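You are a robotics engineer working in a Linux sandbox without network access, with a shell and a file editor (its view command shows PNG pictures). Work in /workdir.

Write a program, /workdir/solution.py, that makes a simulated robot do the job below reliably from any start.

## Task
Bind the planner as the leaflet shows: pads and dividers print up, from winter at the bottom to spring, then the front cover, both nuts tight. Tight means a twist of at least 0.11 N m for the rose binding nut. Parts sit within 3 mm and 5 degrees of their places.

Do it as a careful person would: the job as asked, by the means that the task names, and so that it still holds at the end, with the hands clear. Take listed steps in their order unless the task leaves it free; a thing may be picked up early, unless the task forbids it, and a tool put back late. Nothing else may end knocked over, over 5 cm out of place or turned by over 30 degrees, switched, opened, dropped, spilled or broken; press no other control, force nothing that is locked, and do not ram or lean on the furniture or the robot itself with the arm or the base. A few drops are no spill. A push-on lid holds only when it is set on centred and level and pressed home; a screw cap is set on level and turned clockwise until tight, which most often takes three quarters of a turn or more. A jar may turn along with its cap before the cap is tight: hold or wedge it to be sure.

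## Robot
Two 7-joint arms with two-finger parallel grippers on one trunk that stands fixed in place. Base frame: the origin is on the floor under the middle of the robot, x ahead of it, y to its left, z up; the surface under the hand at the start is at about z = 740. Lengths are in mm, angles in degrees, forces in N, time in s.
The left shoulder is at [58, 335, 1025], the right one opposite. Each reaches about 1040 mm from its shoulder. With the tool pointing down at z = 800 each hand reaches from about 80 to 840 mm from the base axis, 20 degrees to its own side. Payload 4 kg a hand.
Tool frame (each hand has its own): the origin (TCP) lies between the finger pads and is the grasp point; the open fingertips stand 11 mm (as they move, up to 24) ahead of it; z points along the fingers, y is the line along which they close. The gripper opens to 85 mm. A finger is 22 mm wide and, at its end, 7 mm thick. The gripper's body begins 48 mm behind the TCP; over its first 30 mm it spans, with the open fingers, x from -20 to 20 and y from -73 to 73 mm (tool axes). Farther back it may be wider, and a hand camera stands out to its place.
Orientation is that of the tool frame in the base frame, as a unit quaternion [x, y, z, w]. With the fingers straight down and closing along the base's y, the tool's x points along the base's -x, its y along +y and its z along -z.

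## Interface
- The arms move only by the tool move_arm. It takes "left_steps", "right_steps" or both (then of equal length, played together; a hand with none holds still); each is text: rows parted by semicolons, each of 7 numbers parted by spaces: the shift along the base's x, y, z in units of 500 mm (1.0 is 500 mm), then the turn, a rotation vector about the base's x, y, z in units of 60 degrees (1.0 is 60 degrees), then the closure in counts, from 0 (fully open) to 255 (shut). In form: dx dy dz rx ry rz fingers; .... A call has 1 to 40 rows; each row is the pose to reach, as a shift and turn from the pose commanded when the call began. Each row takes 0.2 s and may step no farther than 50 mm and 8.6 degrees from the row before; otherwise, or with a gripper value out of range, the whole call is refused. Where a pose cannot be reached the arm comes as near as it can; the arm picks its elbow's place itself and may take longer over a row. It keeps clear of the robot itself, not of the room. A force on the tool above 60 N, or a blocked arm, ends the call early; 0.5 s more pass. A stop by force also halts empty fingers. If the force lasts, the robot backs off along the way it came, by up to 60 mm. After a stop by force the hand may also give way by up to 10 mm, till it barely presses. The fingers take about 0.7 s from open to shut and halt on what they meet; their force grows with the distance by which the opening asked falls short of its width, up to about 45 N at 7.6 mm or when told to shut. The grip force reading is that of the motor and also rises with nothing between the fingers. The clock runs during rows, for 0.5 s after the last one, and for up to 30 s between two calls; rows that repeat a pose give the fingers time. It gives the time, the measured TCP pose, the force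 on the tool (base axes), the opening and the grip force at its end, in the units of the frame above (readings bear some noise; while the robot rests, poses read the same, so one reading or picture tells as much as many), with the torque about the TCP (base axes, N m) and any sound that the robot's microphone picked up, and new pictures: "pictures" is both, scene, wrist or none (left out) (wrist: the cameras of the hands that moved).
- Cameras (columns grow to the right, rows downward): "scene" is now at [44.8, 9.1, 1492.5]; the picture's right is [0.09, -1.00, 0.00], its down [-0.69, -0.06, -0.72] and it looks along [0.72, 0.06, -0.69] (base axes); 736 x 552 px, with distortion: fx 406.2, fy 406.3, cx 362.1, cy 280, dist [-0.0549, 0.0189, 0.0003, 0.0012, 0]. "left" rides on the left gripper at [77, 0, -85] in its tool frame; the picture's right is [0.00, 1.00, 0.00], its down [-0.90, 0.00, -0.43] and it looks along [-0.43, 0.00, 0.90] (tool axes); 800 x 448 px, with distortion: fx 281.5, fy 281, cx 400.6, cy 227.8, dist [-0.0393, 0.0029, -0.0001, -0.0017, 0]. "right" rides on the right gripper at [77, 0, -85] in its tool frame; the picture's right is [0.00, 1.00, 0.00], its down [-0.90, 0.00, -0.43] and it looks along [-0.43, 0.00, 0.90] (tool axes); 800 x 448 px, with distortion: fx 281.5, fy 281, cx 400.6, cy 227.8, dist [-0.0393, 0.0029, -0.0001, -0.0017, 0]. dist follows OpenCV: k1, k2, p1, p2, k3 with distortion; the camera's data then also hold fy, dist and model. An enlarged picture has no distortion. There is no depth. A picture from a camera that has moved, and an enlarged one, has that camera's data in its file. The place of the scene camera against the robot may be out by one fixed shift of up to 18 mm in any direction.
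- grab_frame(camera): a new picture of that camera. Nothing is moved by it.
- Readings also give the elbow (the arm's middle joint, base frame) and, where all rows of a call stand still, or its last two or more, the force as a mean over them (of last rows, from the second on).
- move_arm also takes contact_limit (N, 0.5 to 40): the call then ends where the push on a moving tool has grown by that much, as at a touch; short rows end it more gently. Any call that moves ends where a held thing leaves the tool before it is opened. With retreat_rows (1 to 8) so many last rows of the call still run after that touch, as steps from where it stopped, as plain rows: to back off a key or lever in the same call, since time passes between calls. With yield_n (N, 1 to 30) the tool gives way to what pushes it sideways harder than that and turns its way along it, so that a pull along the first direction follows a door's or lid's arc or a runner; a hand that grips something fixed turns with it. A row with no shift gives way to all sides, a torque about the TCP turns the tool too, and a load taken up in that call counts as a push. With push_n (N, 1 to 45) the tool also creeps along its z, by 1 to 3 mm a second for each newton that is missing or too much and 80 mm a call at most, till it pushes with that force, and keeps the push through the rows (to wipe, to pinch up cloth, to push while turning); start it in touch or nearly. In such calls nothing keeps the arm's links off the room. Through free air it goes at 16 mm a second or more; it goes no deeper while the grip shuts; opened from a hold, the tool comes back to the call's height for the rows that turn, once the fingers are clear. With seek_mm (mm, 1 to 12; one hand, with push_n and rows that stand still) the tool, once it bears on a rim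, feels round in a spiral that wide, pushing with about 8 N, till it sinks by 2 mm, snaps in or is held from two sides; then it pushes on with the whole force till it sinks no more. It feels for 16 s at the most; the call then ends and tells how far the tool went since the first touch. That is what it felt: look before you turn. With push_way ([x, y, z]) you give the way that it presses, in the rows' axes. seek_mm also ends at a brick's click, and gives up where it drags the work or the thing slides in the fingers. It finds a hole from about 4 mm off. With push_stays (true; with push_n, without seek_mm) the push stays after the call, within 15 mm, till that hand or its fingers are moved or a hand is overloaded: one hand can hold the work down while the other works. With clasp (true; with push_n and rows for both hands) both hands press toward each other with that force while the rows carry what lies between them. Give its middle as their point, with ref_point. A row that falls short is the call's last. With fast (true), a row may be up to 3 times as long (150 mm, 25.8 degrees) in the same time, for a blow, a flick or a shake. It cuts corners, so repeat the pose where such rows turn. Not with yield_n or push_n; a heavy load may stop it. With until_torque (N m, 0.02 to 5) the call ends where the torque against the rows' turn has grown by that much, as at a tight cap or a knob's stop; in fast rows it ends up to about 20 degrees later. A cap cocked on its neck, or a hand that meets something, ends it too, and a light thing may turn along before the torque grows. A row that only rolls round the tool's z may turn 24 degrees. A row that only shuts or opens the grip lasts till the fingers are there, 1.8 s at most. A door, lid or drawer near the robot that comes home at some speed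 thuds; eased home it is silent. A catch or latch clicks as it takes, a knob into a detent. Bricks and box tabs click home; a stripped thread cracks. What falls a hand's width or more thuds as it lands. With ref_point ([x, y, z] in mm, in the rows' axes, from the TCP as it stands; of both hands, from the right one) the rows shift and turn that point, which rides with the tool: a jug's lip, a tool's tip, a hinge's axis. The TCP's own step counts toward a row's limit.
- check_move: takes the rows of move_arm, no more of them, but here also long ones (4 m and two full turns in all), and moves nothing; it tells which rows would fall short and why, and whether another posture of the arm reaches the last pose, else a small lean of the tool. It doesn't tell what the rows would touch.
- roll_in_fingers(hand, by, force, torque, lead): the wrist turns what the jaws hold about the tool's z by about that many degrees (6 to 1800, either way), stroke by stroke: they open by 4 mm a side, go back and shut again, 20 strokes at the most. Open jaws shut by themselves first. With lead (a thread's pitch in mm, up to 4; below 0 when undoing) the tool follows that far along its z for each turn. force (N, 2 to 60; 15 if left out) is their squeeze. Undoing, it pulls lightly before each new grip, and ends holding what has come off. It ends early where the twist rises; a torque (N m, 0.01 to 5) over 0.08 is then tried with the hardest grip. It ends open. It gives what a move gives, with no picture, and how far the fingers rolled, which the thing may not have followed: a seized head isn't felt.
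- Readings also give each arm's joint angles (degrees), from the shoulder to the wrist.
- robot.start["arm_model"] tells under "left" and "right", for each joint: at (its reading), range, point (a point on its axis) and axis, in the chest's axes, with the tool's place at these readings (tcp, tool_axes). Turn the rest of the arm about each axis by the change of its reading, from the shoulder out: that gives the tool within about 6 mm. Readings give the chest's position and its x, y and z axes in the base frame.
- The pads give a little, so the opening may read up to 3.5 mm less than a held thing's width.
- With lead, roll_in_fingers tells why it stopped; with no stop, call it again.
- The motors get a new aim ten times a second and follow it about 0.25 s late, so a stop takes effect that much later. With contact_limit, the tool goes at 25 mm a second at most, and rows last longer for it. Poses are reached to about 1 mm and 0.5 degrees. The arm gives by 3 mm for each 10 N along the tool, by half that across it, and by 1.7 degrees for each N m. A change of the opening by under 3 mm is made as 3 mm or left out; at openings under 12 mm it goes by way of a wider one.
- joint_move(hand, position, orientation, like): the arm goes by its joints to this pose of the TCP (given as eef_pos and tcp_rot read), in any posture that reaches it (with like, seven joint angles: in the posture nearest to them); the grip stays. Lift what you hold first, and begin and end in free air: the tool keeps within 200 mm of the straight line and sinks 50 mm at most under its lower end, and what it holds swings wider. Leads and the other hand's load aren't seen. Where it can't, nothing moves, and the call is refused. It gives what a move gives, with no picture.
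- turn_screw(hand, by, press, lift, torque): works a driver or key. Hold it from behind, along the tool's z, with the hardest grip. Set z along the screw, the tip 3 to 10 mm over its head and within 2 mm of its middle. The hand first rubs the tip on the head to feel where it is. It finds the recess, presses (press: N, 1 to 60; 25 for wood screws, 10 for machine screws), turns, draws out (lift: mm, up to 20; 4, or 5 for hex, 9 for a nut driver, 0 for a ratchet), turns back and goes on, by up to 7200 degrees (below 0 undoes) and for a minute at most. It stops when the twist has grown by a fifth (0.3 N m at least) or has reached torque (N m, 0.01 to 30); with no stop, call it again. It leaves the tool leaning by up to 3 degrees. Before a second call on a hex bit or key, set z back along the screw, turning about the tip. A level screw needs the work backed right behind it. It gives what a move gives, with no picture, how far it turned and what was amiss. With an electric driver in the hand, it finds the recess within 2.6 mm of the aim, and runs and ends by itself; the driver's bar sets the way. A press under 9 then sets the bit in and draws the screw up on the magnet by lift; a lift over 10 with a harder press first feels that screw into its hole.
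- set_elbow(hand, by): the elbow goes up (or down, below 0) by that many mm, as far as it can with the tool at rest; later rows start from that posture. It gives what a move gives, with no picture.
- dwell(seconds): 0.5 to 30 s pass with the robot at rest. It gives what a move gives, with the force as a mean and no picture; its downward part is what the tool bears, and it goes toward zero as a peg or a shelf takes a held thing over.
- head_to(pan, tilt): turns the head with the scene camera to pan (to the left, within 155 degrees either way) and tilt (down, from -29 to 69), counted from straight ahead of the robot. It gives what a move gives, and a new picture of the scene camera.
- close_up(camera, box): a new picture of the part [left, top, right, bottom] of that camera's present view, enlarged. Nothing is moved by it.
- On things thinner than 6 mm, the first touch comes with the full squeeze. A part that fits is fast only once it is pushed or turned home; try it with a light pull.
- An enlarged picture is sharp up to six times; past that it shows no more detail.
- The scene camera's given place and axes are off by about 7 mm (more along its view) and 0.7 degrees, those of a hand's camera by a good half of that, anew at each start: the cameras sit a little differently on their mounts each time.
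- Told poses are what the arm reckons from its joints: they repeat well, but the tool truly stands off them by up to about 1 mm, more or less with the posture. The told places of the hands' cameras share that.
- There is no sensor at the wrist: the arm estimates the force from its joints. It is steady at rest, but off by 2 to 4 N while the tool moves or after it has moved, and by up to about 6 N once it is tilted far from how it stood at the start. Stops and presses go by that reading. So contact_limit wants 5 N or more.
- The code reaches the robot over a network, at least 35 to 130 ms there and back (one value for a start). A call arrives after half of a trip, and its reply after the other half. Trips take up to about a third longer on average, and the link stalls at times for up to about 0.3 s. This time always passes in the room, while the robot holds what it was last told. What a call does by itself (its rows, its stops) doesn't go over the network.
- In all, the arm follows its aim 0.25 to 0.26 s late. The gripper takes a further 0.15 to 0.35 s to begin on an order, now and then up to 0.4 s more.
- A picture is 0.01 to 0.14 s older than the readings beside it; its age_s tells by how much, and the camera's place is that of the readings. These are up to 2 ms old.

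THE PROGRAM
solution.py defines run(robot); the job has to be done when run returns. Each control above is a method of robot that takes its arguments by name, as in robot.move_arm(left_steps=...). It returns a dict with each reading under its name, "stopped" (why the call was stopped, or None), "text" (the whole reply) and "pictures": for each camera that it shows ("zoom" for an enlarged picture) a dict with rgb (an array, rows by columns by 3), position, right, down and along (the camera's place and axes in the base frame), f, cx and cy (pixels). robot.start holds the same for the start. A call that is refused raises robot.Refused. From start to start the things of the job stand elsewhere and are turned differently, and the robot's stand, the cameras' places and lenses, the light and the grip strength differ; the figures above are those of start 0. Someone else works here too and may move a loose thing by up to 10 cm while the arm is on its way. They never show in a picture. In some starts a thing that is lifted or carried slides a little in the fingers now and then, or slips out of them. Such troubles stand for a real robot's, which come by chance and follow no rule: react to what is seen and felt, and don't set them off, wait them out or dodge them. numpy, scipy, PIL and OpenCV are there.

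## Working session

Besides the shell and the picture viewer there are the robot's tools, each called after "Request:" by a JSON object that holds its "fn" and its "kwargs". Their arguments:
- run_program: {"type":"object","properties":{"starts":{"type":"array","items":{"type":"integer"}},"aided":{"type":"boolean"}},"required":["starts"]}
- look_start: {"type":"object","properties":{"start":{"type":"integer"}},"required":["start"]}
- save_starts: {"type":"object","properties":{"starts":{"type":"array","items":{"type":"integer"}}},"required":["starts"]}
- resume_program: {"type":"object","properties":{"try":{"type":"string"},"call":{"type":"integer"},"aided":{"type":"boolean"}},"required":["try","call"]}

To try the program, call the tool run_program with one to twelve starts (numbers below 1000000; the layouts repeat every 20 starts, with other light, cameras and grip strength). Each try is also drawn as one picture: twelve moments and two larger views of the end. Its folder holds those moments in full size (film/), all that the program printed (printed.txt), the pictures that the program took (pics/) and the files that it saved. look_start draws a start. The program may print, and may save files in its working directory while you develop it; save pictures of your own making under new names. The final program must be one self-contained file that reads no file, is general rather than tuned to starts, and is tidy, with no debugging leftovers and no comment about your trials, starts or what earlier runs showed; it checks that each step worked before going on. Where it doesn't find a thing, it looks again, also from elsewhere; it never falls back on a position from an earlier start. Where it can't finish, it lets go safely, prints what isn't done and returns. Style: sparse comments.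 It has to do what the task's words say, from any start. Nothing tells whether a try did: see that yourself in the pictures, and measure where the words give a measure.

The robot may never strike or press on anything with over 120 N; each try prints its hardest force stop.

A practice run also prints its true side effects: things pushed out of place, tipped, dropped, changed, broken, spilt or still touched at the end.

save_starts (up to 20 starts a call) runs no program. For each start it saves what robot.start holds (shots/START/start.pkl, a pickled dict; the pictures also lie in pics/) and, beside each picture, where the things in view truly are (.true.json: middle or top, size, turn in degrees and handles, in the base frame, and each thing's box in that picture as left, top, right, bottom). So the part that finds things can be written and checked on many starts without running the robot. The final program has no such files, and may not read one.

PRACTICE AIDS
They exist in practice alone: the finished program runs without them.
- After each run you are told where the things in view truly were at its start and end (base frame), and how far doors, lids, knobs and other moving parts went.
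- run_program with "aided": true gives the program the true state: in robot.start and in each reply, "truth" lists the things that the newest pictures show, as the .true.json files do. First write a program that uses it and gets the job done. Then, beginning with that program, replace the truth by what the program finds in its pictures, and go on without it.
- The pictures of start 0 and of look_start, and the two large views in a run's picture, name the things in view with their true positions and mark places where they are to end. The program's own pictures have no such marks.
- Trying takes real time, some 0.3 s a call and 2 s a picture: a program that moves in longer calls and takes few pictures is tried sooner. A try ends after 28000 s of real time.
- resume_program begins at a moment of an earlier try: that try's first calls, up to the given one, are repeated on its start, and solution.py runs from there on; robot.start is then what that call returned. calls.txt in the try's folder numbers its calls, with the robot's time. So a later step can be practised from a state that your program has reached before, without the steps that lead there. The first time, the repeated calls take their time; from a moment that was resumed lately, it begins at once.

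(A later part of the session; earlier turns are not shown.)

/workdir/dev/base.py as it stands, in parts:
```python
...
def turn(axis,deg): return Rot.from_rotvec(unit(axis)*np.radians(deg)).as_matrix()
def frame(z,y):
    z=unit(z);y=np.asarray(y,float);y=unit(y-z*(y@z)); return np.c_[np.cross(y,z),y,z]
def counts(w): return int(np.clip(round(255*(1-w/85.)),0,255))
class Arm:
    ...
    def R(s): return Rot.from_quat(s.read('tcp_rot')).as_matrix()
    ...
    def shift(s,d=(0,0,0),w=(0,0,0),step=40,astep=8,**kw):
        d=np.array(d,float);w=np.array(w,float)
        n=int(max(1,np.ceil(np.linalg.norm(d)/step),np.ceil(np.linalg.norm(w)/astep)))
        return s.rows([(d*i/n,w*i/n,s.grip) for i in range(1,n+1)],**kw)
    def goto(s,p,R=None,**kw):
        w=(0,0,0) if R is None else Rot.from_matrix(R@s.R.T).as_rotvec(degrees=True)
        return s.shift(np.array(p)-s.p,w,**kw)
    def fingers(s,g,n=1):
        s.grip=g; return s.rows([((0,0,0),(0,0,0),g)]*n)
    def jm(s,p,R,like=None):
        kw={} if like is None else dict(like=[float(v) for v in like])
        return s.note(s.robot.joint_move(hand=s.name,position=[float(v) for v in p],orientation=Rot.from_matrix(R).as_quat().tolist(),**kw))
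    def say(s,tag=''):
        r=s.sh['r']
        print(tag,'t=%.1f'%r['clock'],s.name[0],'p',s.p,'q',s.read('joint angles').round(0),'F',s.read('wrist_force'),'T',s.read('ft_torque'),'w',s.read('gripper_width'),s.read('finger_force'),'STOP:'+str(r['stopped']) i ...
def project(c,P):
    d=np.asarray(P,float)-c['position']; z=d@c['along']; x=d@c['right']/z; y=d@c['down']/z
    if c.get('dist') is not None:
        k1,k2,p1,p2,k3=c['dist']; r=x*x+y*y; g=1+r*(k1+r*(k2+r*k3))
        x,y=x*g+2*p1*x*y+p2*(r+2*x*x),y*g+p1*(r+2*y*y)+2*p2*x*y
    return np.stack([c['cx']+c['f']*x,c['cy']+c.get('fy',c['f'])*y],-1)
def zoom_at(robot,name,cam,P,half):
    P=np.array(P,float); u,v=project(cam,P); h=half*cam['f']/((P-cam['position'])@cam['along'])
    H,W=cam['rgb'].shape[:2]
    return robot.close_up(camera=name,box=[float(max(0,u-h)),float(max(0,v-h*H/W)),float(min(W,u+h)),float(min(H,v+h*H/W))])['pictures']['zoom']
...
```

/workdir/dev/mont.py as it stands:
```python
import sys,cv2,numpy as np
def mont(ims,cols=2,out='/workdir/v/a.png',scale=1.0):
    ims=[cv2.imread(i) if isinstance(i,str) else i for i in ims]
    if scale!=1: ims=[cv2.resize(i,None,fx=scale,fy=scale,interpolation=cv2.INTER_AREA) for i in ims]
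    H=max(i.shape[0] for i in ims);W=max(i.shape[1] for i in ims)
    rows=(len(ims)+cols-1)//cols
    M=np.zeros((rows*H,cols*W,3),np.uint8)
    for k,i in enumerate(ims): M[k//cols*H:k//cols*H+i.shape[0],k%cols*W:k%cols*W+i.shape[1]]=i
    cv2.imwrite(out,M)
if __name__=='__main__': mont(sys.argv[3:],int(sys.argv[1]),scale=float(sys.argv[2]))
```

View /workdir/v/a.png

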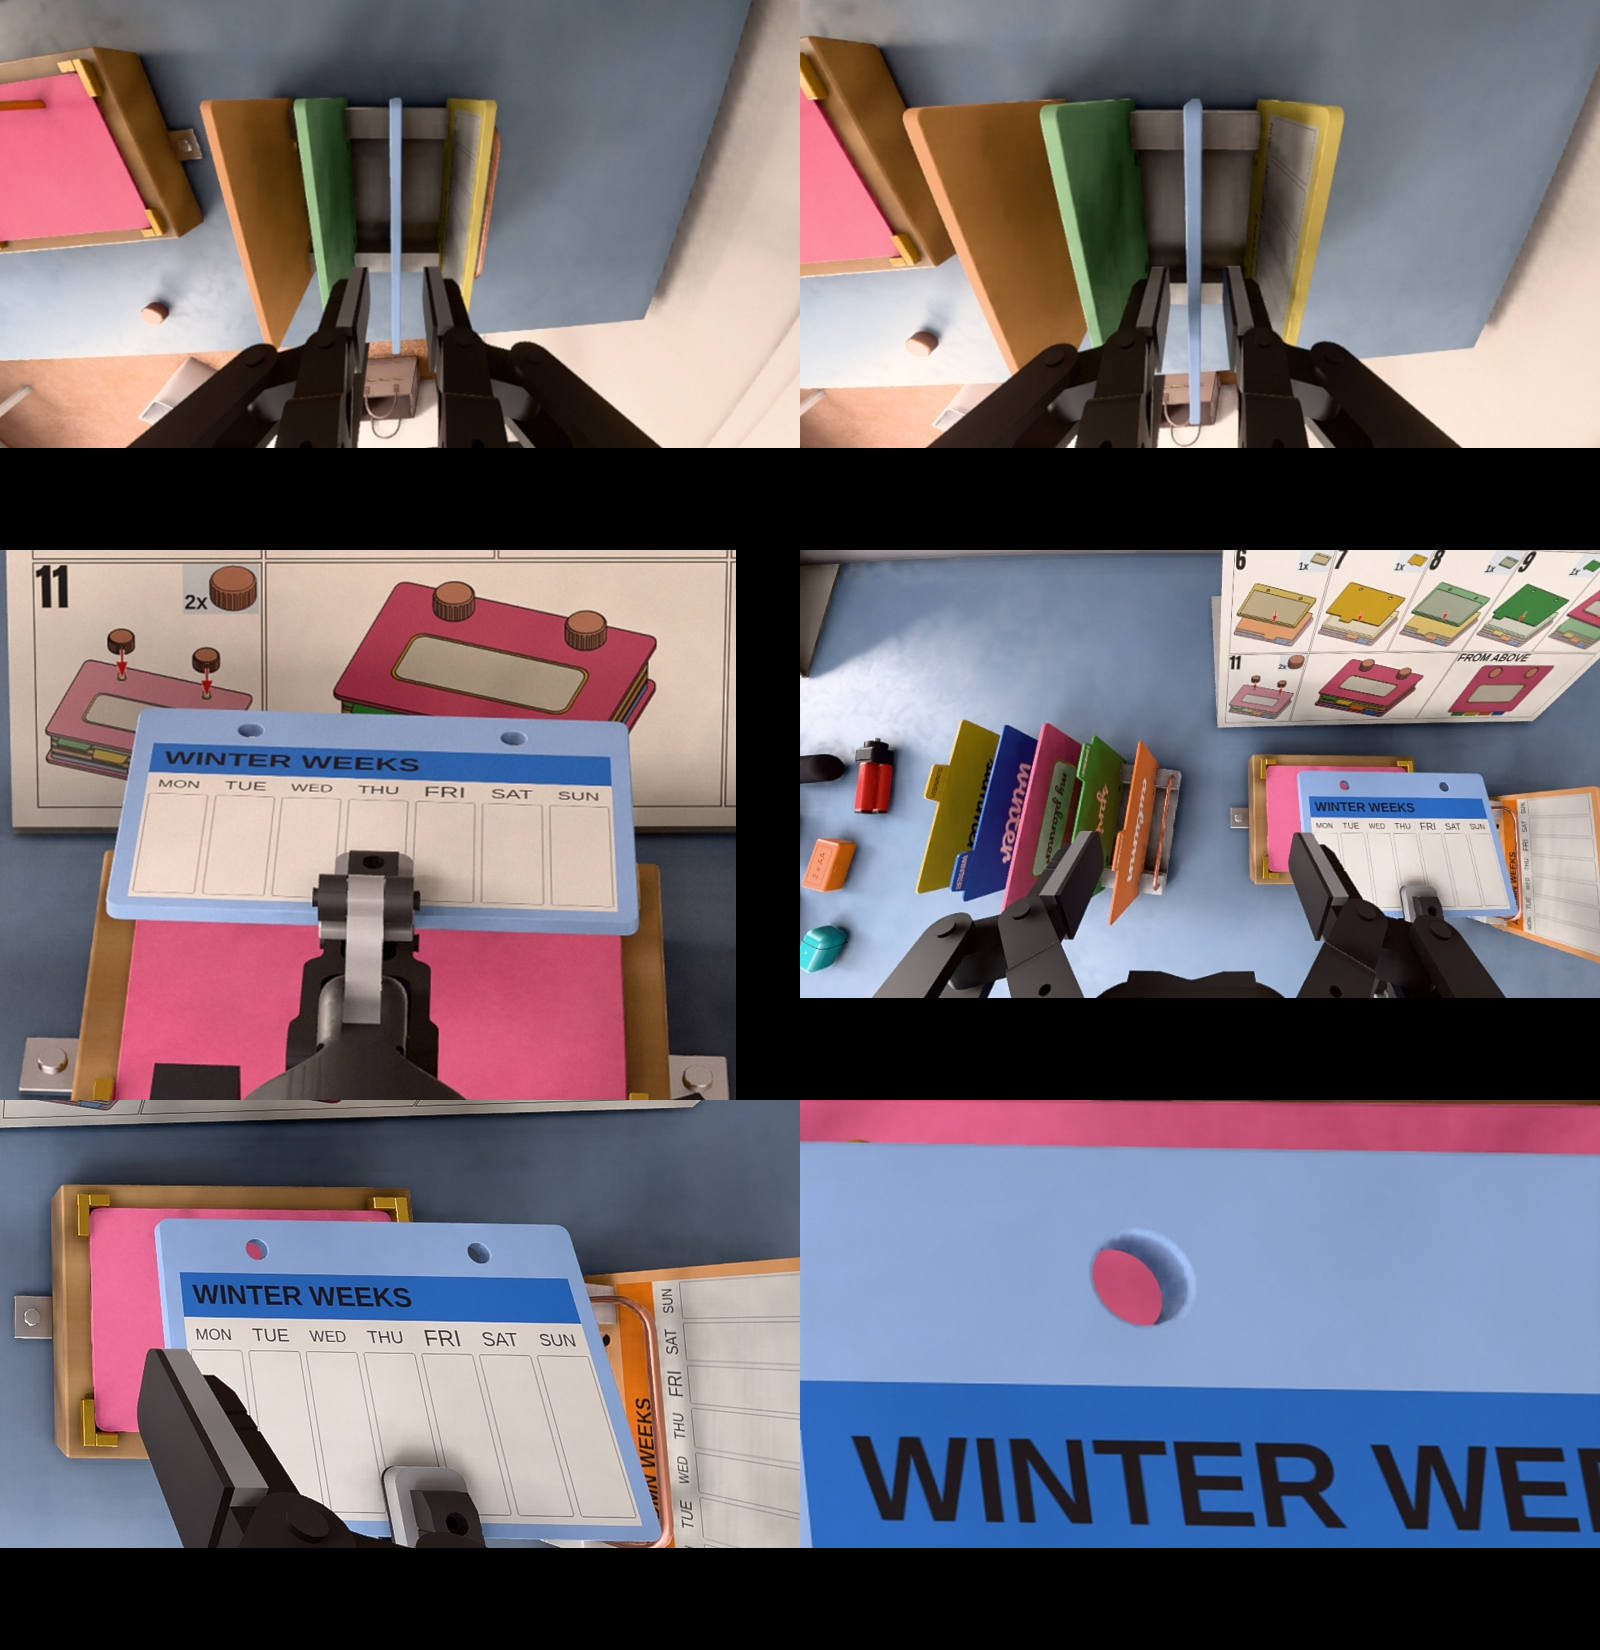

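```bash
cd /workdir/dev && cat > e2.py <<'EOF'
def run(robot):
    sh={'r':robot.start}; L=Arm(robot,'left',sh); Rr=Arm(robot,'right',sh)
    away=frame(-Z,-Y)
    r=Rr.jm([600,-260,1000],away,[7,45,0,70,0,70,-7]); Rr.say('ready')
    r=L.jm([600,300,1000],away,[7,45,0,70,0,70,-7]); L.say('ready')
    # post views
    for p,tilt,yaw in (([720,120,900],35,-20),([740,20,880],35,0),([720,20,830],70,0),([740,-30,860],50,-40)):
        r=L.goto(p,turn(Z,yaw)@frame(turn(Y,-tilt)@-Z,-Y),pictures='wrist'); L.say('obs')
        lc=r['pictures']['left']
        for y in (-20,60): zoom_at(robot,'left',lc,[807,y,808],35)
    L.goto([600,300,1000],away)
    Rr.grip=counts(5)
    for tilt in (0,8,14):
        Rp=frame(turn(Y,tilt)@X,-Z)
        Rr.goto([630,-60,880],Rp)
        Rr.goto([640,-50,815],Rp)
        r=Rr.shift([0,0,-40],step=2,contact_limit=6); Rr.say('touch %d'%tilt)
        Rr.shift([0,0,40])
    r=L.goto([600,200,830],frame(-Y-0.5*Z,-X),pictures='wrist'); L.say('side')
    zoom_at(robot,'left',r['pictures']['left'],Rr.p-Rr.R[:,2]*40,130)
    for g in (255,240,230,225,220,215,210,200,255,215):
        Rr.fingers(g); Rr.say('g%d'%g)
EOF
cat base.py e2.py > ../solution.py
```

```text
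(no output)
```

Request:
{"fn": "run_program", "kwargs": {"starts": [4]}}

```text
start 4: the program ran to its end; ended at 68 s after 39 calls; force stops 0; side effects: plan summer tab is still touched; plan spring tab is still touched; plan front is still touched; picture: runs/004_start4/film.png
truly, at the start (base frame, mm): blue page pad middle [751.0, -235.0, 800.0], turned -1.0 degrees; blue tab divider middle [662.0, 300.0, 807.0], turned -169.0 degrees; orange page pad middle [753.0, -155.0, 800.0], turned -1.0 degrees; orange tab divider middle [685.0, 182.0, 807.0], turned -169.0 degrees; yellow page pad middle [751.0, -275.0, 800.0], turned -1.0 degrees; yellow tab divider middle [654.0, 339.0, 807.0], turned -169.0 degrees; green page pad middle [752.0, -195.0, 800.0], turned -1.0 degrees; green tab divider middle [677.0, 221.0, 807.0], turned -169.0 degrees; planner front cover middle [669.0, 261.0, 804.0], turned -169.0 degrees; rose binding nut middle [561.0, 70.0, 746.0], turned -97.0 degrees; rose binding nut middle [567.0, -71.0, 746.0], turned -143.0 degrees; tab rack middle [669.0, 261.0, 771.0], turned -79.0 degrees; planner back cover middle [765.0, 20.0, 796.0], turned -90.0 degrees
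truly, at the end (base frame, mm): blue page pad middle [751.0, -235.0, 800.0], turned -1.0 degrees; blue tab divider middle [665.0, 294.0, 807.0], turned -169.0 degrees; orange page pad middle [753.0, -155.0, 800.0], turned -1.0 degrees; orange tab divider middle [688.0, 177.0, 807.0], turned -169.0 degrees; yellow page pad middle [751.0, -275.0, 800.0], turned -1.0 degrees; yellow tab divider middle [657.0, 336.0, 807.0], turned -169.0 degrees; green page pad middle [752.0, -195.0, 800.0], turned -1.0 degrees; green tab divider middle [680.0, 215.0, 808.0], turned -169.0 degrees; planner front cover middle [674.0, 254.0, 804.0], turned -169.0 degrees; rose binding nut middle [561.0, 70.0, 746.0], turned -97.0 degrees; rose binding nut middle [566.0, -75.0, 746.0], turned -142.0 degrees; tab rack middle [672.0, 256.0, 771.0], turned -79.0 degrees; planner back cover middle [765.0, 20.0, 796.0], turned -90.0 degrees; pad rack middle [752.0, -215.0, 771.0], turned -91.0 degrees; planner leaflet middle [1004.0, 106.0, 873.0], turned -95.0 degrees; teal earbud case middle [605.0, 610.0, 752.0], turned -20.0 degrees
 q [ 77.  82.  66.  99.  -6. -19. -72.] F [-2.1 -0.4 -1.9] T [-0.04 -0.16  0.01] w 85.1 0.1 
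obs t=26.4 l p [740.2 -29.3 860.2] q [ 46.  57.  41.  88.  66. -39. -77.] F [-0.9  0.5 -1.4] T [-0.2  -0.03  0.09] w 85.1 0.1 
touch 0 t=37.2 r p [639.9 -49.5 801.5] q [  28.   82.  -23.  106.  -31. -108.  -74.] F [-1.1 -0.6  2. ] T [0.2  0.3  0.04] w 4.5 0.1 STOP:stopped in row 10 (right hand): the force on the tool changed by as much as was asked; the commanded pose now lies on the row's line, as far along as the tool got
touch 8 t=43.5 r p [640.6 -49.2 792. ] q [  26.   78.  -26.  108.  -33. -100.  -72.] F [-1.4  0.2  1.7] T [-0.06  0.26  0.1 ] w 4.5 0.1 STOP:stopped in row 15 (right hand): the force on the tool changed by as much as was asked; the commanded pose now lies on the row's line, as far along as the tool got
touch 14 t=50.5 r p [640.7 -49.9 784.2] q [ 25.  75. -28. 110. -35. -93. -69.] F [-1.6  0.9  2.1] T [-0.08  0.11 -0.12] w 4.5 0.0 STOP:stopped in row 18 (right hand): the force on the tool changed by as much as was asked; the commanded pose now lies on the row's line, as far along as the tool got
side t=54.7 l p [603.3 216.2 853.8] q [ -1.  59.  27.  87. 101. -90. -27.] F [-13.5  18.1  41.1] T [ 2.07 -0.97  2.44] w 86.1 2.4 
g255 t=56.8 r p [641.3 -50.5 824.2] q [ 24.  70. -29. 112. -37. -92. -67.] F [-0.5 -1.8  1.1] T [0.21 0.1  0.27] w 0.0 27.0 
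g240 t=58.0 r p [640.7 -50.1 824.3] q [ 24.  70. -29. 112. -37. -92. -67.] F [-0.7 -2.4  1.2] T [0.16 0.16 0.31] w 6.1 0.1 
g230 t=59.2 r p [640.9 -50.3 824.8] q [ 24.  70. -29. 112. -37. -92. -67.] F [-0.8 -2.5  1.3] T [0.15 0.15 0.34] w 8.0 0.1 
g225 t=60.7 r p [640.7 -49.4 824.3] q [ 24.  70. -29. 112. -37. -91. -67.] F [-0.9 -2.2  1.8] T [0.22 0.15 0.28] w 9.9 0.0 
g220 t=61.5 r p [640.7 -49.4 824.3] q [ 24.  70. -29. 112. -37. -91. -67.] F [-0.9 -2.2  1.8] T [0.23 0.14 0.28] w 9.9 0.1 
g215 t=62.8 r p [641.  -50.6 823.8] q [ 24.  70. -29. 112. -37. -91. -67.] F [-1.  -2.3  2. ] T [0.26 0.06 0.31] w 12.8 0.1 
g210 t=64.0 r p [641.1 -50.1 824. ] q [ 24.  70. -29. 112. -37. -91. -67.] F [-0.7 -2.   1.9] T [0.11 0.07 0.18] w 16.0 0.0 
g200 t=65.3 r p [640.9 -49.8 824.2] q [ 24.  70. -29. 112. -37. -92. -67.] F [-0.9 -1.4  2.2] T [0.06 0.09 0.06] w 18.9 0.1 
g255 t=66.5 r p [641.  -49.9 824.9] q [ 24.  70. -29. 112. -37. -92. -67.] F [-0.8 -1.4  2.2] T [0.05 0.09 0.05] w 0.0 27.4 
g215 t=67.7 r p [640.4 -49.7 824.4] q [ 24.  70. -29. 112. -37. -92. -67.] F [-0.6 -1.5  1.8] T [0.08 0.08 0.07] w 12.8 0.1
```

```bash
cd /workdir/runs/004_start4/pics; ls *.png; python3 /workdir/dev/mont.py 3 0.66 003_left.png 004_zoom.png 005_zoom.png 006_left.png 007_zoom.png 008_zoom.png 009_left.png 010_zoom.png 011_zoom.png 012_left.png 013_zoom.png 014_zoom.png
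```

```text
000_left.png
000_right.png
000_scene.png
005_left.png
006_zoom.png
007_zoom.png
008_left.png
009_zoom.png
010_zoom.png
011_left.png
013_zoom.png
014_zoom.png
015_left.png
016_zoom.png
017_zoom.png
036_left.png
037_zoom.png[ WARN:0@0.006] global loadsave.cpp:275 findDecoder imread_('003_left.png'): can't open/read file: check file path/integrity
[ WARN:0@0.007] global loadsave.cpp:275 findDecoder imread_('004_zoom.png'): can't open/read file: check file path/integrity
[ WARN:0@0.007] global loadsave.cpp:275 findDecoder imread_('005_zoom.png'): can't open/read file: check file path/integrity
[ WARN:0@0.007] global loadsave.cpp:275 findDecoder imread_('006_left.png'): can't open/read file: check file path/integrity
[ WARN:0@0.017] global loadsave.cpp:275 findDecoder imread_('008_zoom.png'): can't open/read file: check file path/integrity
[ WARN:0@0.017] global loadsave.cpp:275 findDecoder imread_('009_left.png'): can't open/read file: check file path/integrity
[ WARN:0@0.027] global loadsave.cpp:275 findDecoder imread_('011_zoom.png'): can't open/read file: check file path/integrity
[ WARN:0@0.027] global loadsave.cpp:275 findDecoder imread_('012_left.png'): can't open/read file: check file path/integrity
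Traceback (most recent call last):
  File "/workdir/dev/mont.py", line 10, in <module>
    if __name__=='__main__': mont(sys.argv[3:],int(sys.argv[1]),scale=float(sys.argv[2]))
                             ~~~~^^^^^^^^^^^^^^^^^^^^^^^^^^^^^^^^^^^^^^^^^^^^^^^^^^^^^^^^
  File "/workdir/dev/mont.py", line 4, in mont
    if scale!=1: ims=[cv2.resize(i,None,fx=scale,fy=scale,interpolation=cv2.INTER_AREA) for i in ims]
                      ~~~~~~~~~~^^^^^^^^^^^^^^^^^^^^^^^^^^^^^^^^^^^^^^^^^^^^^^^^^^^^^^^
cv2.error: OpenCV(4.12.0) /io/opencv/modules/imgproc/src/resize.cpp:4208: error: (-215:Assertion failed) !ssize.empty() in function 'resize'
```

View /workdir/v/a.png

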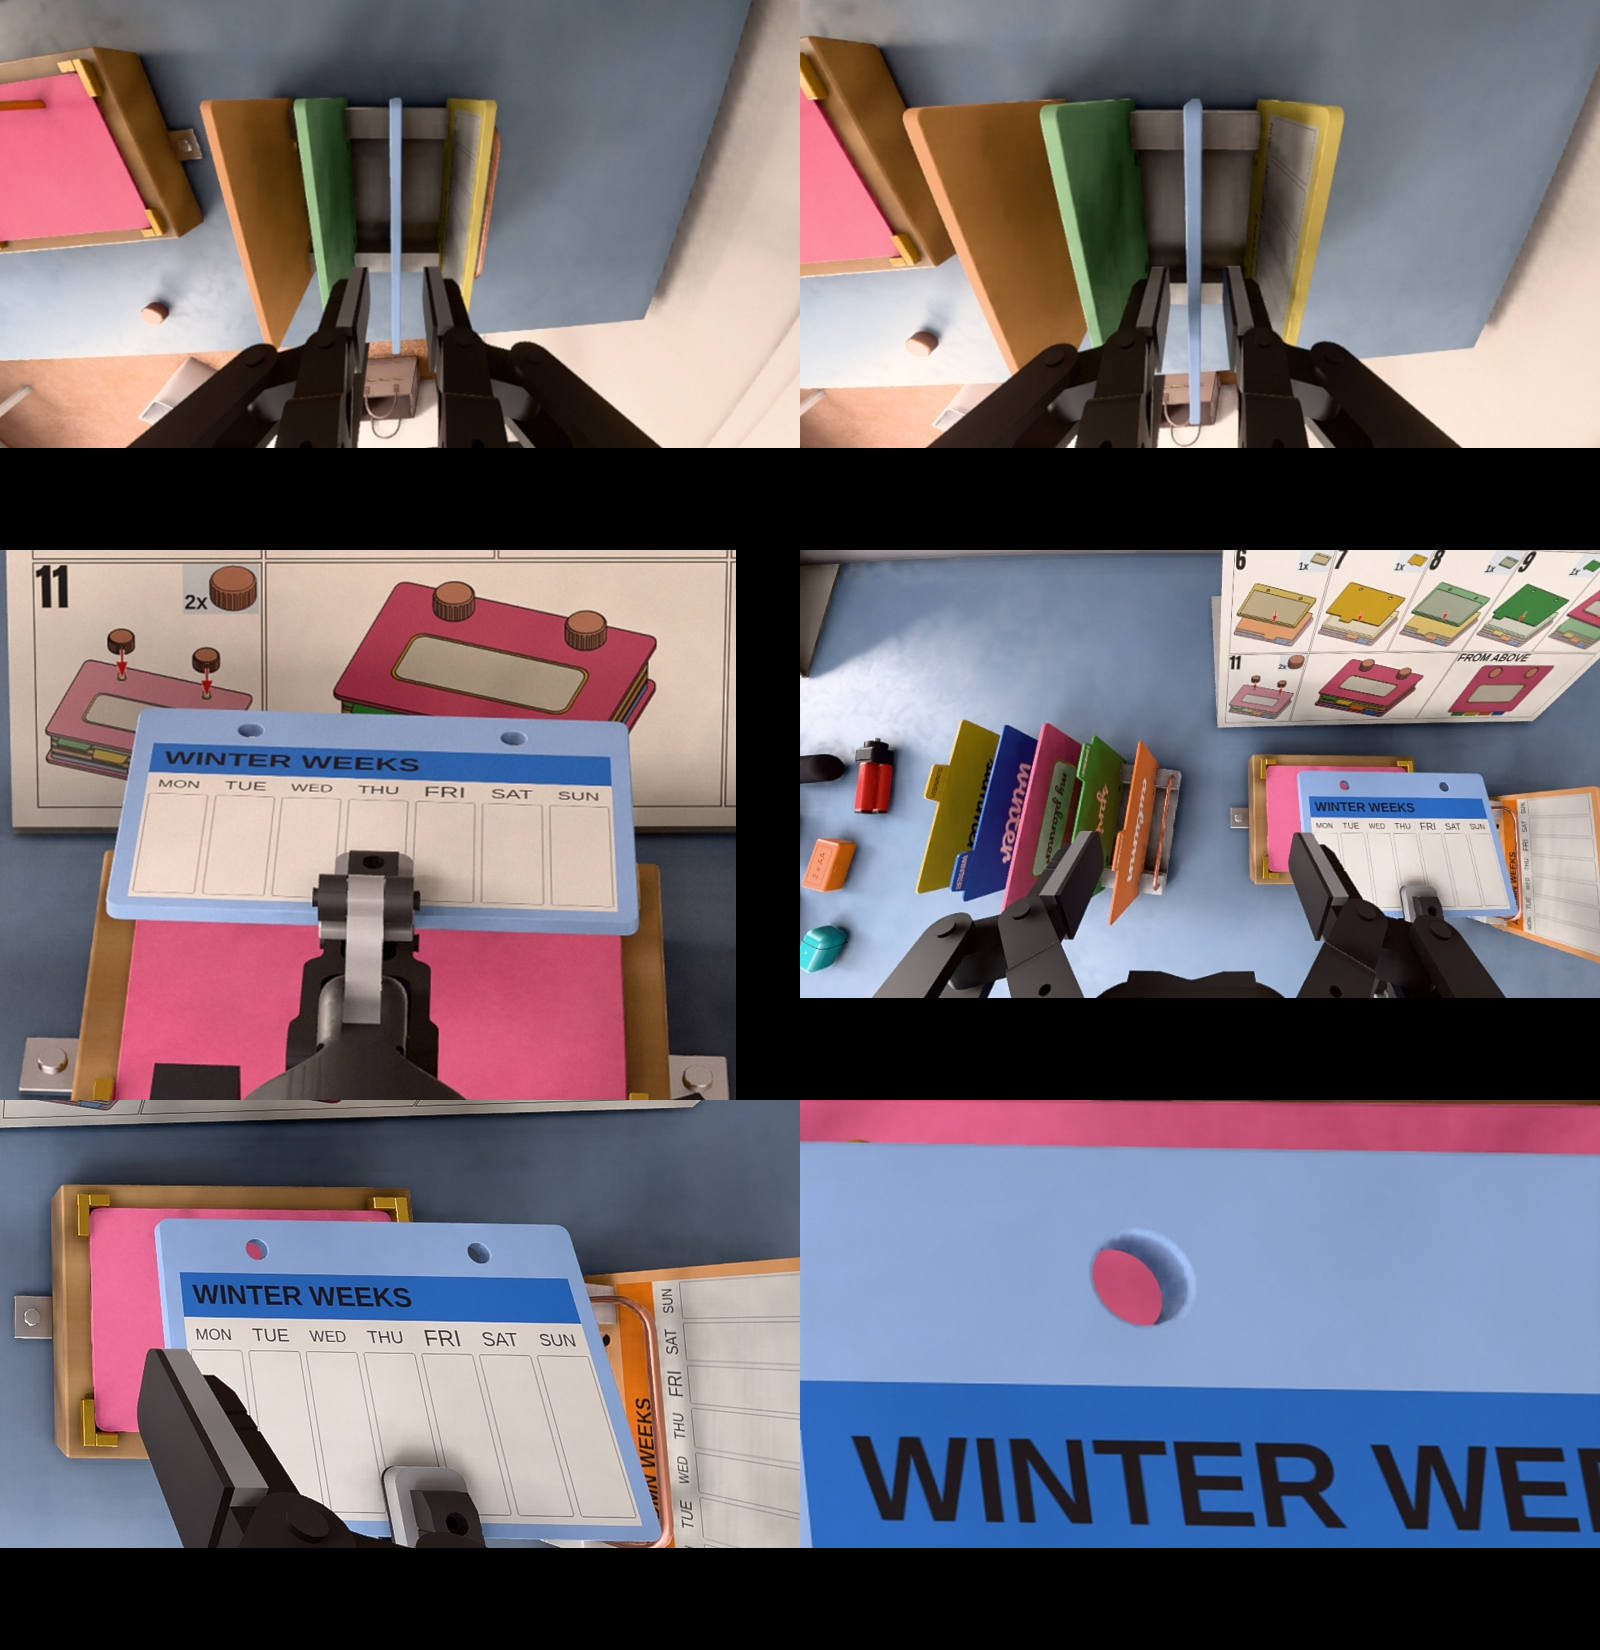

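```bash
cd /workdir/runs/004_start4/pics; python3 /workdir/dev/mont.py 3 0.6 005_left.png 006_zoom.png 007_zoom.png 008_left.png 009_zoom.png 010_zoom.png 011_left.png 013_zoom.png 014_zoom.png 015_left.png 016_zoom.png 017_zoom.png
```

```text
(no output)
```

View /workdir/v/a.png

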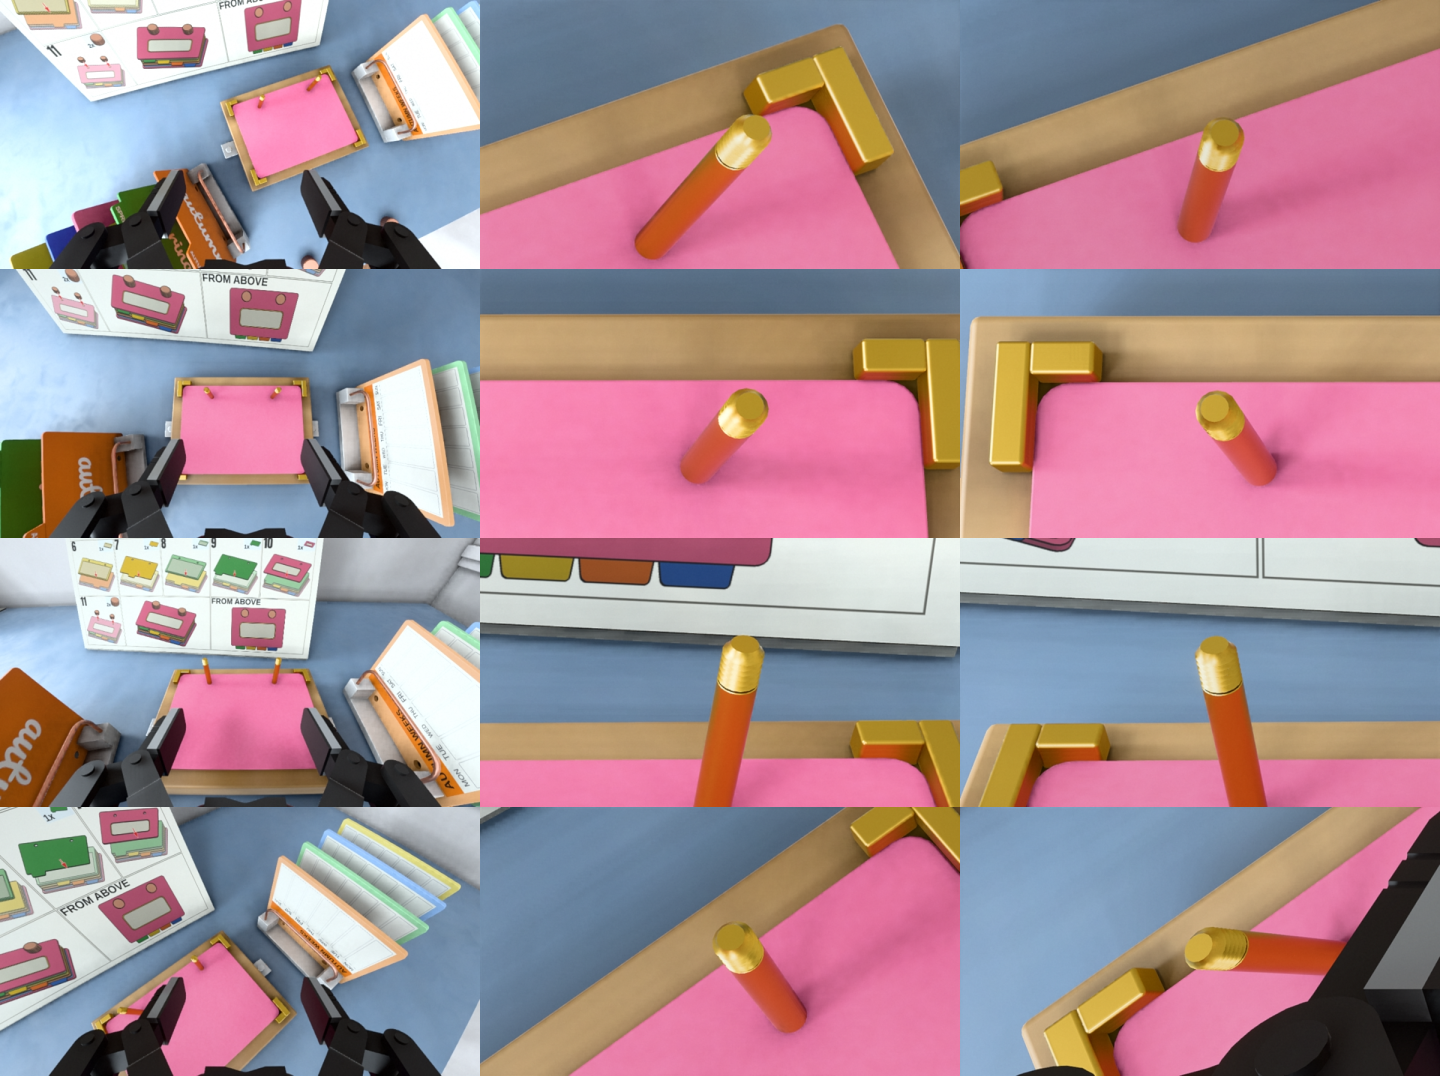

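```bash
cd /workdir/dev && cat > ut.py <<'EOF'
import json,cv2,numpy as np,glob,os
from base import *
from mont import mont
def load(f):
    c=json.load(open(f[:-4]+'.json'))
    for k in ('position','right','down','along','dist'):
        if k in c: c[k]=np.array(c[k],float)
    c['rgb']=cv2.imread(f)[:,:,::-1].copy(); return c
def rect(c,o,a,b,na,nb,s):
    A,B=np.meshgrid(np.arange(na)*s,np.arange(nb)*s)
    uv=project(c,o+A[...,None]*a+B[...,None]*b).astype(np.float32)
    return cv2.remap(c['rgb'],uv[...,0],uv[...,1],cv2.INTER_LINEAR)
def grid(im,s,step,o=(0,0)):
    im=im.copy()
    for k in range(0,int(im.shape[1]*s)+1,step):
        cv2.line(im,(int(k/s),0),(int(k/s),im.shape[0]),(0,255,0),1); cv2.putText(im,str(k+o[0]),(int(k/s)+2,12),0,.4,(255,0,0),1)
    for k in range(0,int(im.shape[0]*s)+1,step):
        cv2.line(im,(0,int(k/s)),(im.shape[1],int(k/s)),(0,255,0),1); cv2.putText(im,str(k+o[1]),(2,int(k/s)+12),0,.4,(255,0,0),1)
    return im
EOF
python3 -c "
from ut import *
c=load('../runs/003_start2/pics/010_right.png')
c.update(position=np.array([77,0,-85.]),right=Y,down=np.array([-.903,0,-.4296]),along=np.array([-.4296,0,.903]))
im=rect(c,np.array([11,-60,-40.]),Y,Z,720,480,1/6)
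im=(255*(im/255)**.5).astype(np.uint8)
a=grid(im,1/6,10,(-60,-40))
c=load('../runs/004_start4/pics/013_zoom.png')
im=rect(c,np.array([807.5,-5,825.]),-Y,-Z,600,600,1/20)
b=grid(im,1/20,5)
mont([a[...,::-1],b[...,::-1]])
"
```

```text
(no output)
```

View /workdir/v/a.png

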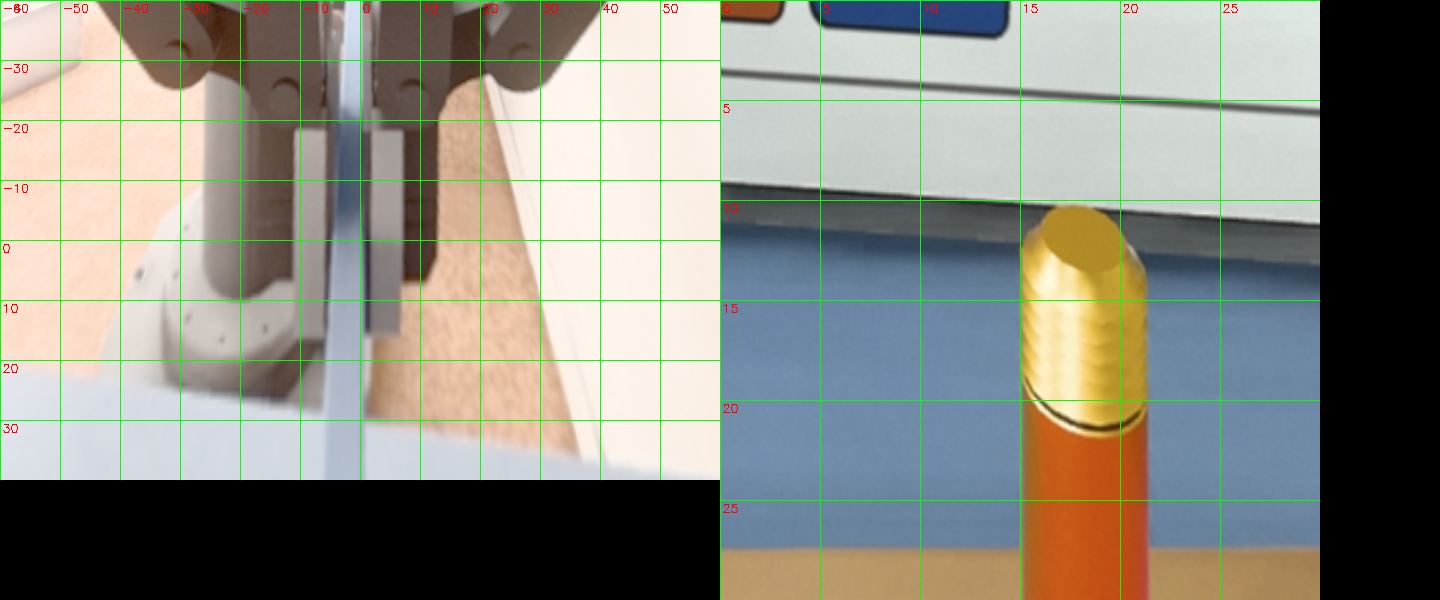

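```bash
cd /workdir/dev && cat > e3.py <<'EOF'
ORDER=['blue page pad','blue tab divider','orange page pad','orange tab divider','yellow page pad','yellow tab divider','green page pad','green tab divider','planner front cover']
away=frame(-Z,-Y)
def wrist_dist(arm,p,R): return np.linalg.norm(p-309.5*R[:,2]-np.array([58,335*arm.side,1025]))
def run(robot):
    sh={'r':robot.start}; L=Arm(robot,'left',sh); Rr=Arm(robot,'right',sh)
    T={}
    def upd(r):
        for t in r.get('truth') or []: T[t['name']]=t
    upd(robot.start)
    Rr.jm([600,-260,1000],away,[7,45,0,70,0,70,-7]); L.jm([600,300,1000],away,[7,45,0,70,0,70,-7])
    upd(L.goto([720,100,950],frame(turn(Y,-25)@-Z,-Y),pictures='wrist'))
    L.goto([600,300,1000],away)
    Rr.grip=255; Rr.goto([580,-250,900]); Rr.goto([570,-400,790]); Rr.shift([0,0,-40],step=2,contact_limit=6); Rr.say('tip closed'); Rr.shift([0,0,20])
    Rr.fingers(counts(23));Rr.shift([0,0,-40],step=2,contact_limit=6); Rr.say('tip 23'); Rr.shift([0,0,140]); Rr.goto([600,-260,1000],away)
    jig=np.array(T['planner back cover']['centre']); posts=np.array([jig[0]+42.5,jig[1],817.])
    top=778
    for name in ORDER:
        A,B=(Rr,L) if 'pad' in name else (L,Rr)
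        upd(A.goto([620,A.side*260,1000],away,pictures='wrist'))
        t=T[name]; c=np.array(t['centre']); yaw=(t['yaw']+90)%180-90; th=t['size'][2]
        e=turn(Z,yaw)@X; n=turn(Z,yaw)@Y*-A.side
        hole=np.array([c[0],c[1],758+(4 if 'cover' in name else 0)]); edge=861 if 'cover' in name else 853
        for lean in range(0,20):
            Rg=turn(Z,yaw)@turn(Y,-lean)@away
            pg=np.array([c[0],c[1],edge])-Rg[:,2]*1
            if wrist_dist(A,pg+48*Z,Rg)<712: break
        A.grip=counts(24)
        upd(A.goto(pg+48*Z,Rg,pictures='wrist'))
        A.goto(pg,Rg,step=15); A.fingers(255); A.say(name+' lean %d'%lean)
        S=frame(n,-Z)
        hR=A.R.T@S; hp=A.R.T@(hole-A.p)
        A.shift([0,0,35],step=10)
        A.shift(-e*70+Z*100); A.say('lift')
        al=9
        Sw=turn(Y,al)@frame(Z,X); Rp=Sw@hR.T
        tcp=lambda z: np.array([posts[0],posts[1],z])-Rp@hp
        A.goto([660,jig[1]+A.side*110,960],Rp)
        A.goto(tcp(880),Rp)
        A.goto(tcp(817+th/2+4),Rp); A.goto(tcp(817+th/2+4),Rp); A.say('hover')
        r=B.goto([770,jig[1]+B.side*10,935],frame(turn(Y,-28)@-Z,-Y),pictures='wrist'); upd(r); B.say('obs')
        print('   ',T[name])
        cam=r['pictures'][B.name]
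        zoom_at(robot,B.name,cam,posts-20*X,95)
        zf=max(top+6+th/2,797)
        A.goto(tcp(zf),step=2); A.say('down')
        zoom_at(robot,B.name,cam,posts-20*X,95)
        A.fingers(counts(th+9)); A.say('open')
        A.shift(-Sw[:,1]*45,step=5); A.say('out')
        zoom_at(robot,B.name,cam,posts-20*X,95); upd(sh['r']); upd(robot.grab_frame(camera=B.name)); print('   ',T[name])
        B.goto([620,B.side*260,1000],away)
        A.shift([0,0,60]); A.goto([660,jig[1]+A.side*110,960]); A.goto([620,A.side*260,1000],away); A.say('back')
        top+=th
EOF
cat base.py e3.py > ../solution.py
```

```text
(no output)
```

Request:
{"fn": "run_program", "kwargs": {"starts": [2], "aided": true}}

```text
start 2: the program ran to its end; ended at 348 s after 210 calls; force stops 0; side effects: none; picture: runs/005_start2/film.png
truly, at the start (base frame, mm): blue page pad middle [708.0, -256.0, 800.0], turned -5.0 degrees; blue tab divider middle [766.0, 349.0, 807.0], turned 173.0 degrees; orange page pad middle [716.0, -176.0, 800.0], turned -5.0 degrees; orange tab divider middle [752.0, 230.0, 807.0], turned 173.0 degrees; yellow page pad middle [705.0, -296.0, 800.0], turned -5.0 degrees; yellow tab divider middle [771.0, 389.0, 807.0], turned 173.0 degrees; green page pad middle [712.0, -216.0, 800.0], turned -5.0 degrees; green tab divider middle [757.0, 270.0, 807.0], turned 173.0 degrees; planner front cover middle [762.0, 310.0, 804.0], turned 173.0 degrees; rose binding nut middle [595.0, 23.0, 746.0], turned -95.0 degrees; rose binding nut middle [600.0, -112.0, 746.0], turned -110.0 degrees; pad rack middle [710.0, -236.0, 771.0], turned -95.0 degrees; planner back cover middle [765.0, 20.0, 796.0], turned -90.0 degrees
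truly, at the end (base frame, mm): blue page pad middle [764.0, 20.0, 780.0], turned -90.0 degrees; blue tab divider middle [757.0, 20.0, 784.0], turned -90.0 degrees; orange page pad middle [764.0, 20.0, 787.0], turned -90.0 degrees; orange tab divider middle [757.0, 20.0, 791.0], turned -90.0 degrees; yellow page pad middle [764.0, 20.0, 794.0], turned -90.0 degrees; yellow tab divider middle [759.0, 20.0, 798.0], turned -90.0 degrees; green page pad middle [764.0, 20.0, 801.0], turned -90.0 degrees; green tab divider middle [757.0, 20.0, 805.0], turned -90.0 degrees; planner front cover middle [765.0, 20.0, 807.0], turned -90.0 degrees; rose binding nut middle [595.0, 23.0, 746.0], turned -95.0 degrees; rose binding nut middle [600.0, -112.0, 746.0], turned -110.0 degrees; pad rack middle [710.0, -236.0, 771.0], turned -95.0 degrees; tab rack middle [762.0, 310.0, 771.0], turned -97.0 degrees; planner back cover middle [765.0, 20.0, 796.0], turned -90.0 degrees; teal earbud case middle [605.0, 610.0, 752.0], turned -20.0 degrees; planner leaflet middle [981.0, -56.0, 873.0], turned -88.0 degrees
. 49.  4. 82.  0.] F [1.  0.1 0.6] T [-0.16  0.03 -0.08] w 1.9 18.1 
hover t=296.6 l p [712.8  20.3 837. ] q [ 26.  72. -27.  96. -39. -85. -60.] F [ 0.4  1.2 -0.6] T [-0.22  0.12 -0.37] w 1.9 18.4 
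obs t=299.5 r p [770.9   9.7 935.9] q [ 22.  59. -32.  42.  48.  63. -49.] F [ 1.3  0.5 -0.5] T [-0.09  0.09 -0.11] w 14.0 0.1 
    {'name': 'green tab divider', 'centre': [760.0, 20.0, 830.0], 'size': [150.0, 119.0, 2.0], 'yaw': -90.0, 'tilt': 10, 'foot_top_z': [819.0, 841.0]}
down t=301.3 l p [713.   19.7 826.5] q [ 26.  73. -26.  95. -38. -85. -61.] F [-0.3  2.4 -0.5] T [-0.35 -0.11 -0.4 ] w 1.9 18.3 
open t=302.6 l p [713.1  19.6 826.5] q [ 26.  73. -26.  95. -38. -85. -61.] F [-0.3  2.4 -0.4] T [-0.35 -0.12 -0.4 ] w 10.8 0.2 
out t=305.1 l p [669.   19.6 833. ] q [ 29.  72. -28. 102. -41. -91. -64.] F [1.1 3.  1.9] T [-0.38  0.27 -0.73] w 10.8 0.1 
    {'name': 'green tab divider', 'centre': [757.0, 20.0, 805.0], 'size': [150.0, 119.0, 2.0], 'yaw': -90.0, 'tilt': 0, 'foot_top_z': [804.0, 806.0]}
back t=314.4 l p [ 620.6  260.3 1000.7] q [ -0.  38. -14.  62.   9.  80. -12.] F [-0.1  2.1  0.8] T [-0.42  0.12 -0.12] w 10.8 0.2 
planner front cover lean 4 t=319.4 l p [762.6 309.4 861.7] q [ -2.  62. -13.  38.  11.  76.   1.] F [ 0.9  2.3 -0.8] T [-0.52  0.24 -0.36] w 3.2 20.0 
lift t=322.3 l p [692.5 318.8 996.9] q [ -4.  46. -14.  48.  10.  83.   1.] F [-0.7  1.1 -0.5] T [-0.31 -0.13 -0.17] w 2.7 19.7 
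hover t=330.8 l p [708.1  20.1 838.2] q [ 29.  71. -24.  96. -42. -84. -63.] F [-0.1  0.3  1.3] T [-0.12  0.28 -0.22] w 2.7 19.7 
obs t=333.7 r p [770.    8.5 935.8] q [ 21.  59. -32.  42.  47.  64. -48.] F [0.7 0.5 0.2] T [-0.3   0.1  -0.01] w 14.0 0.1 
    {'name': 'planner front cover', 'centre': [766.0, 20.0, 829.0], 'size': [158.0, 113.0, 3.0], 'yaw': -90.0, 'tilt': 9, 'foot_top_z': [819.0, 840.0]}
down t=335.3 l p [709.3  20.4 830.3] q [ 29.  72. -23.  95. -42. -85. -63.] F [-1.4  2.1  1.3] T [-0.21 -0.1  -0.68] w 3.2 19.7 
open t=336.5 l p [709.3  20.5 830.2] q [ 29.  72. -23.  95. -42. -84. -63.] F [-1.2  2.5  1.4] T [-0.28  0.1  -0.56] w 11.9 0.3 
out t=339.1 l p [665.   20.8 837.1] q [ 31.  70. -25. 102. -44. -90. -66.] F [-0.9  2.1  1.8] T [-0.18  0.23 -0.49] w 11.9 0.1 
    {'name': 'planner front cover', 'centre': [765.0, 20.0, 807.0], 'size': [158.0, 113.0, 3.0], 'yaw': -90.0, 'tilt': 0, 'foot_top_z': [806.0, 809.0]}
back t=347.6 l p [ 620.8  261.1 1000. ] q [  0.  38. -14.  62.   8.  81. -12.] F [ 1.2  1.6 -0.5] T [-0.41  0.29 -0.09] w 11.9 0.0
```

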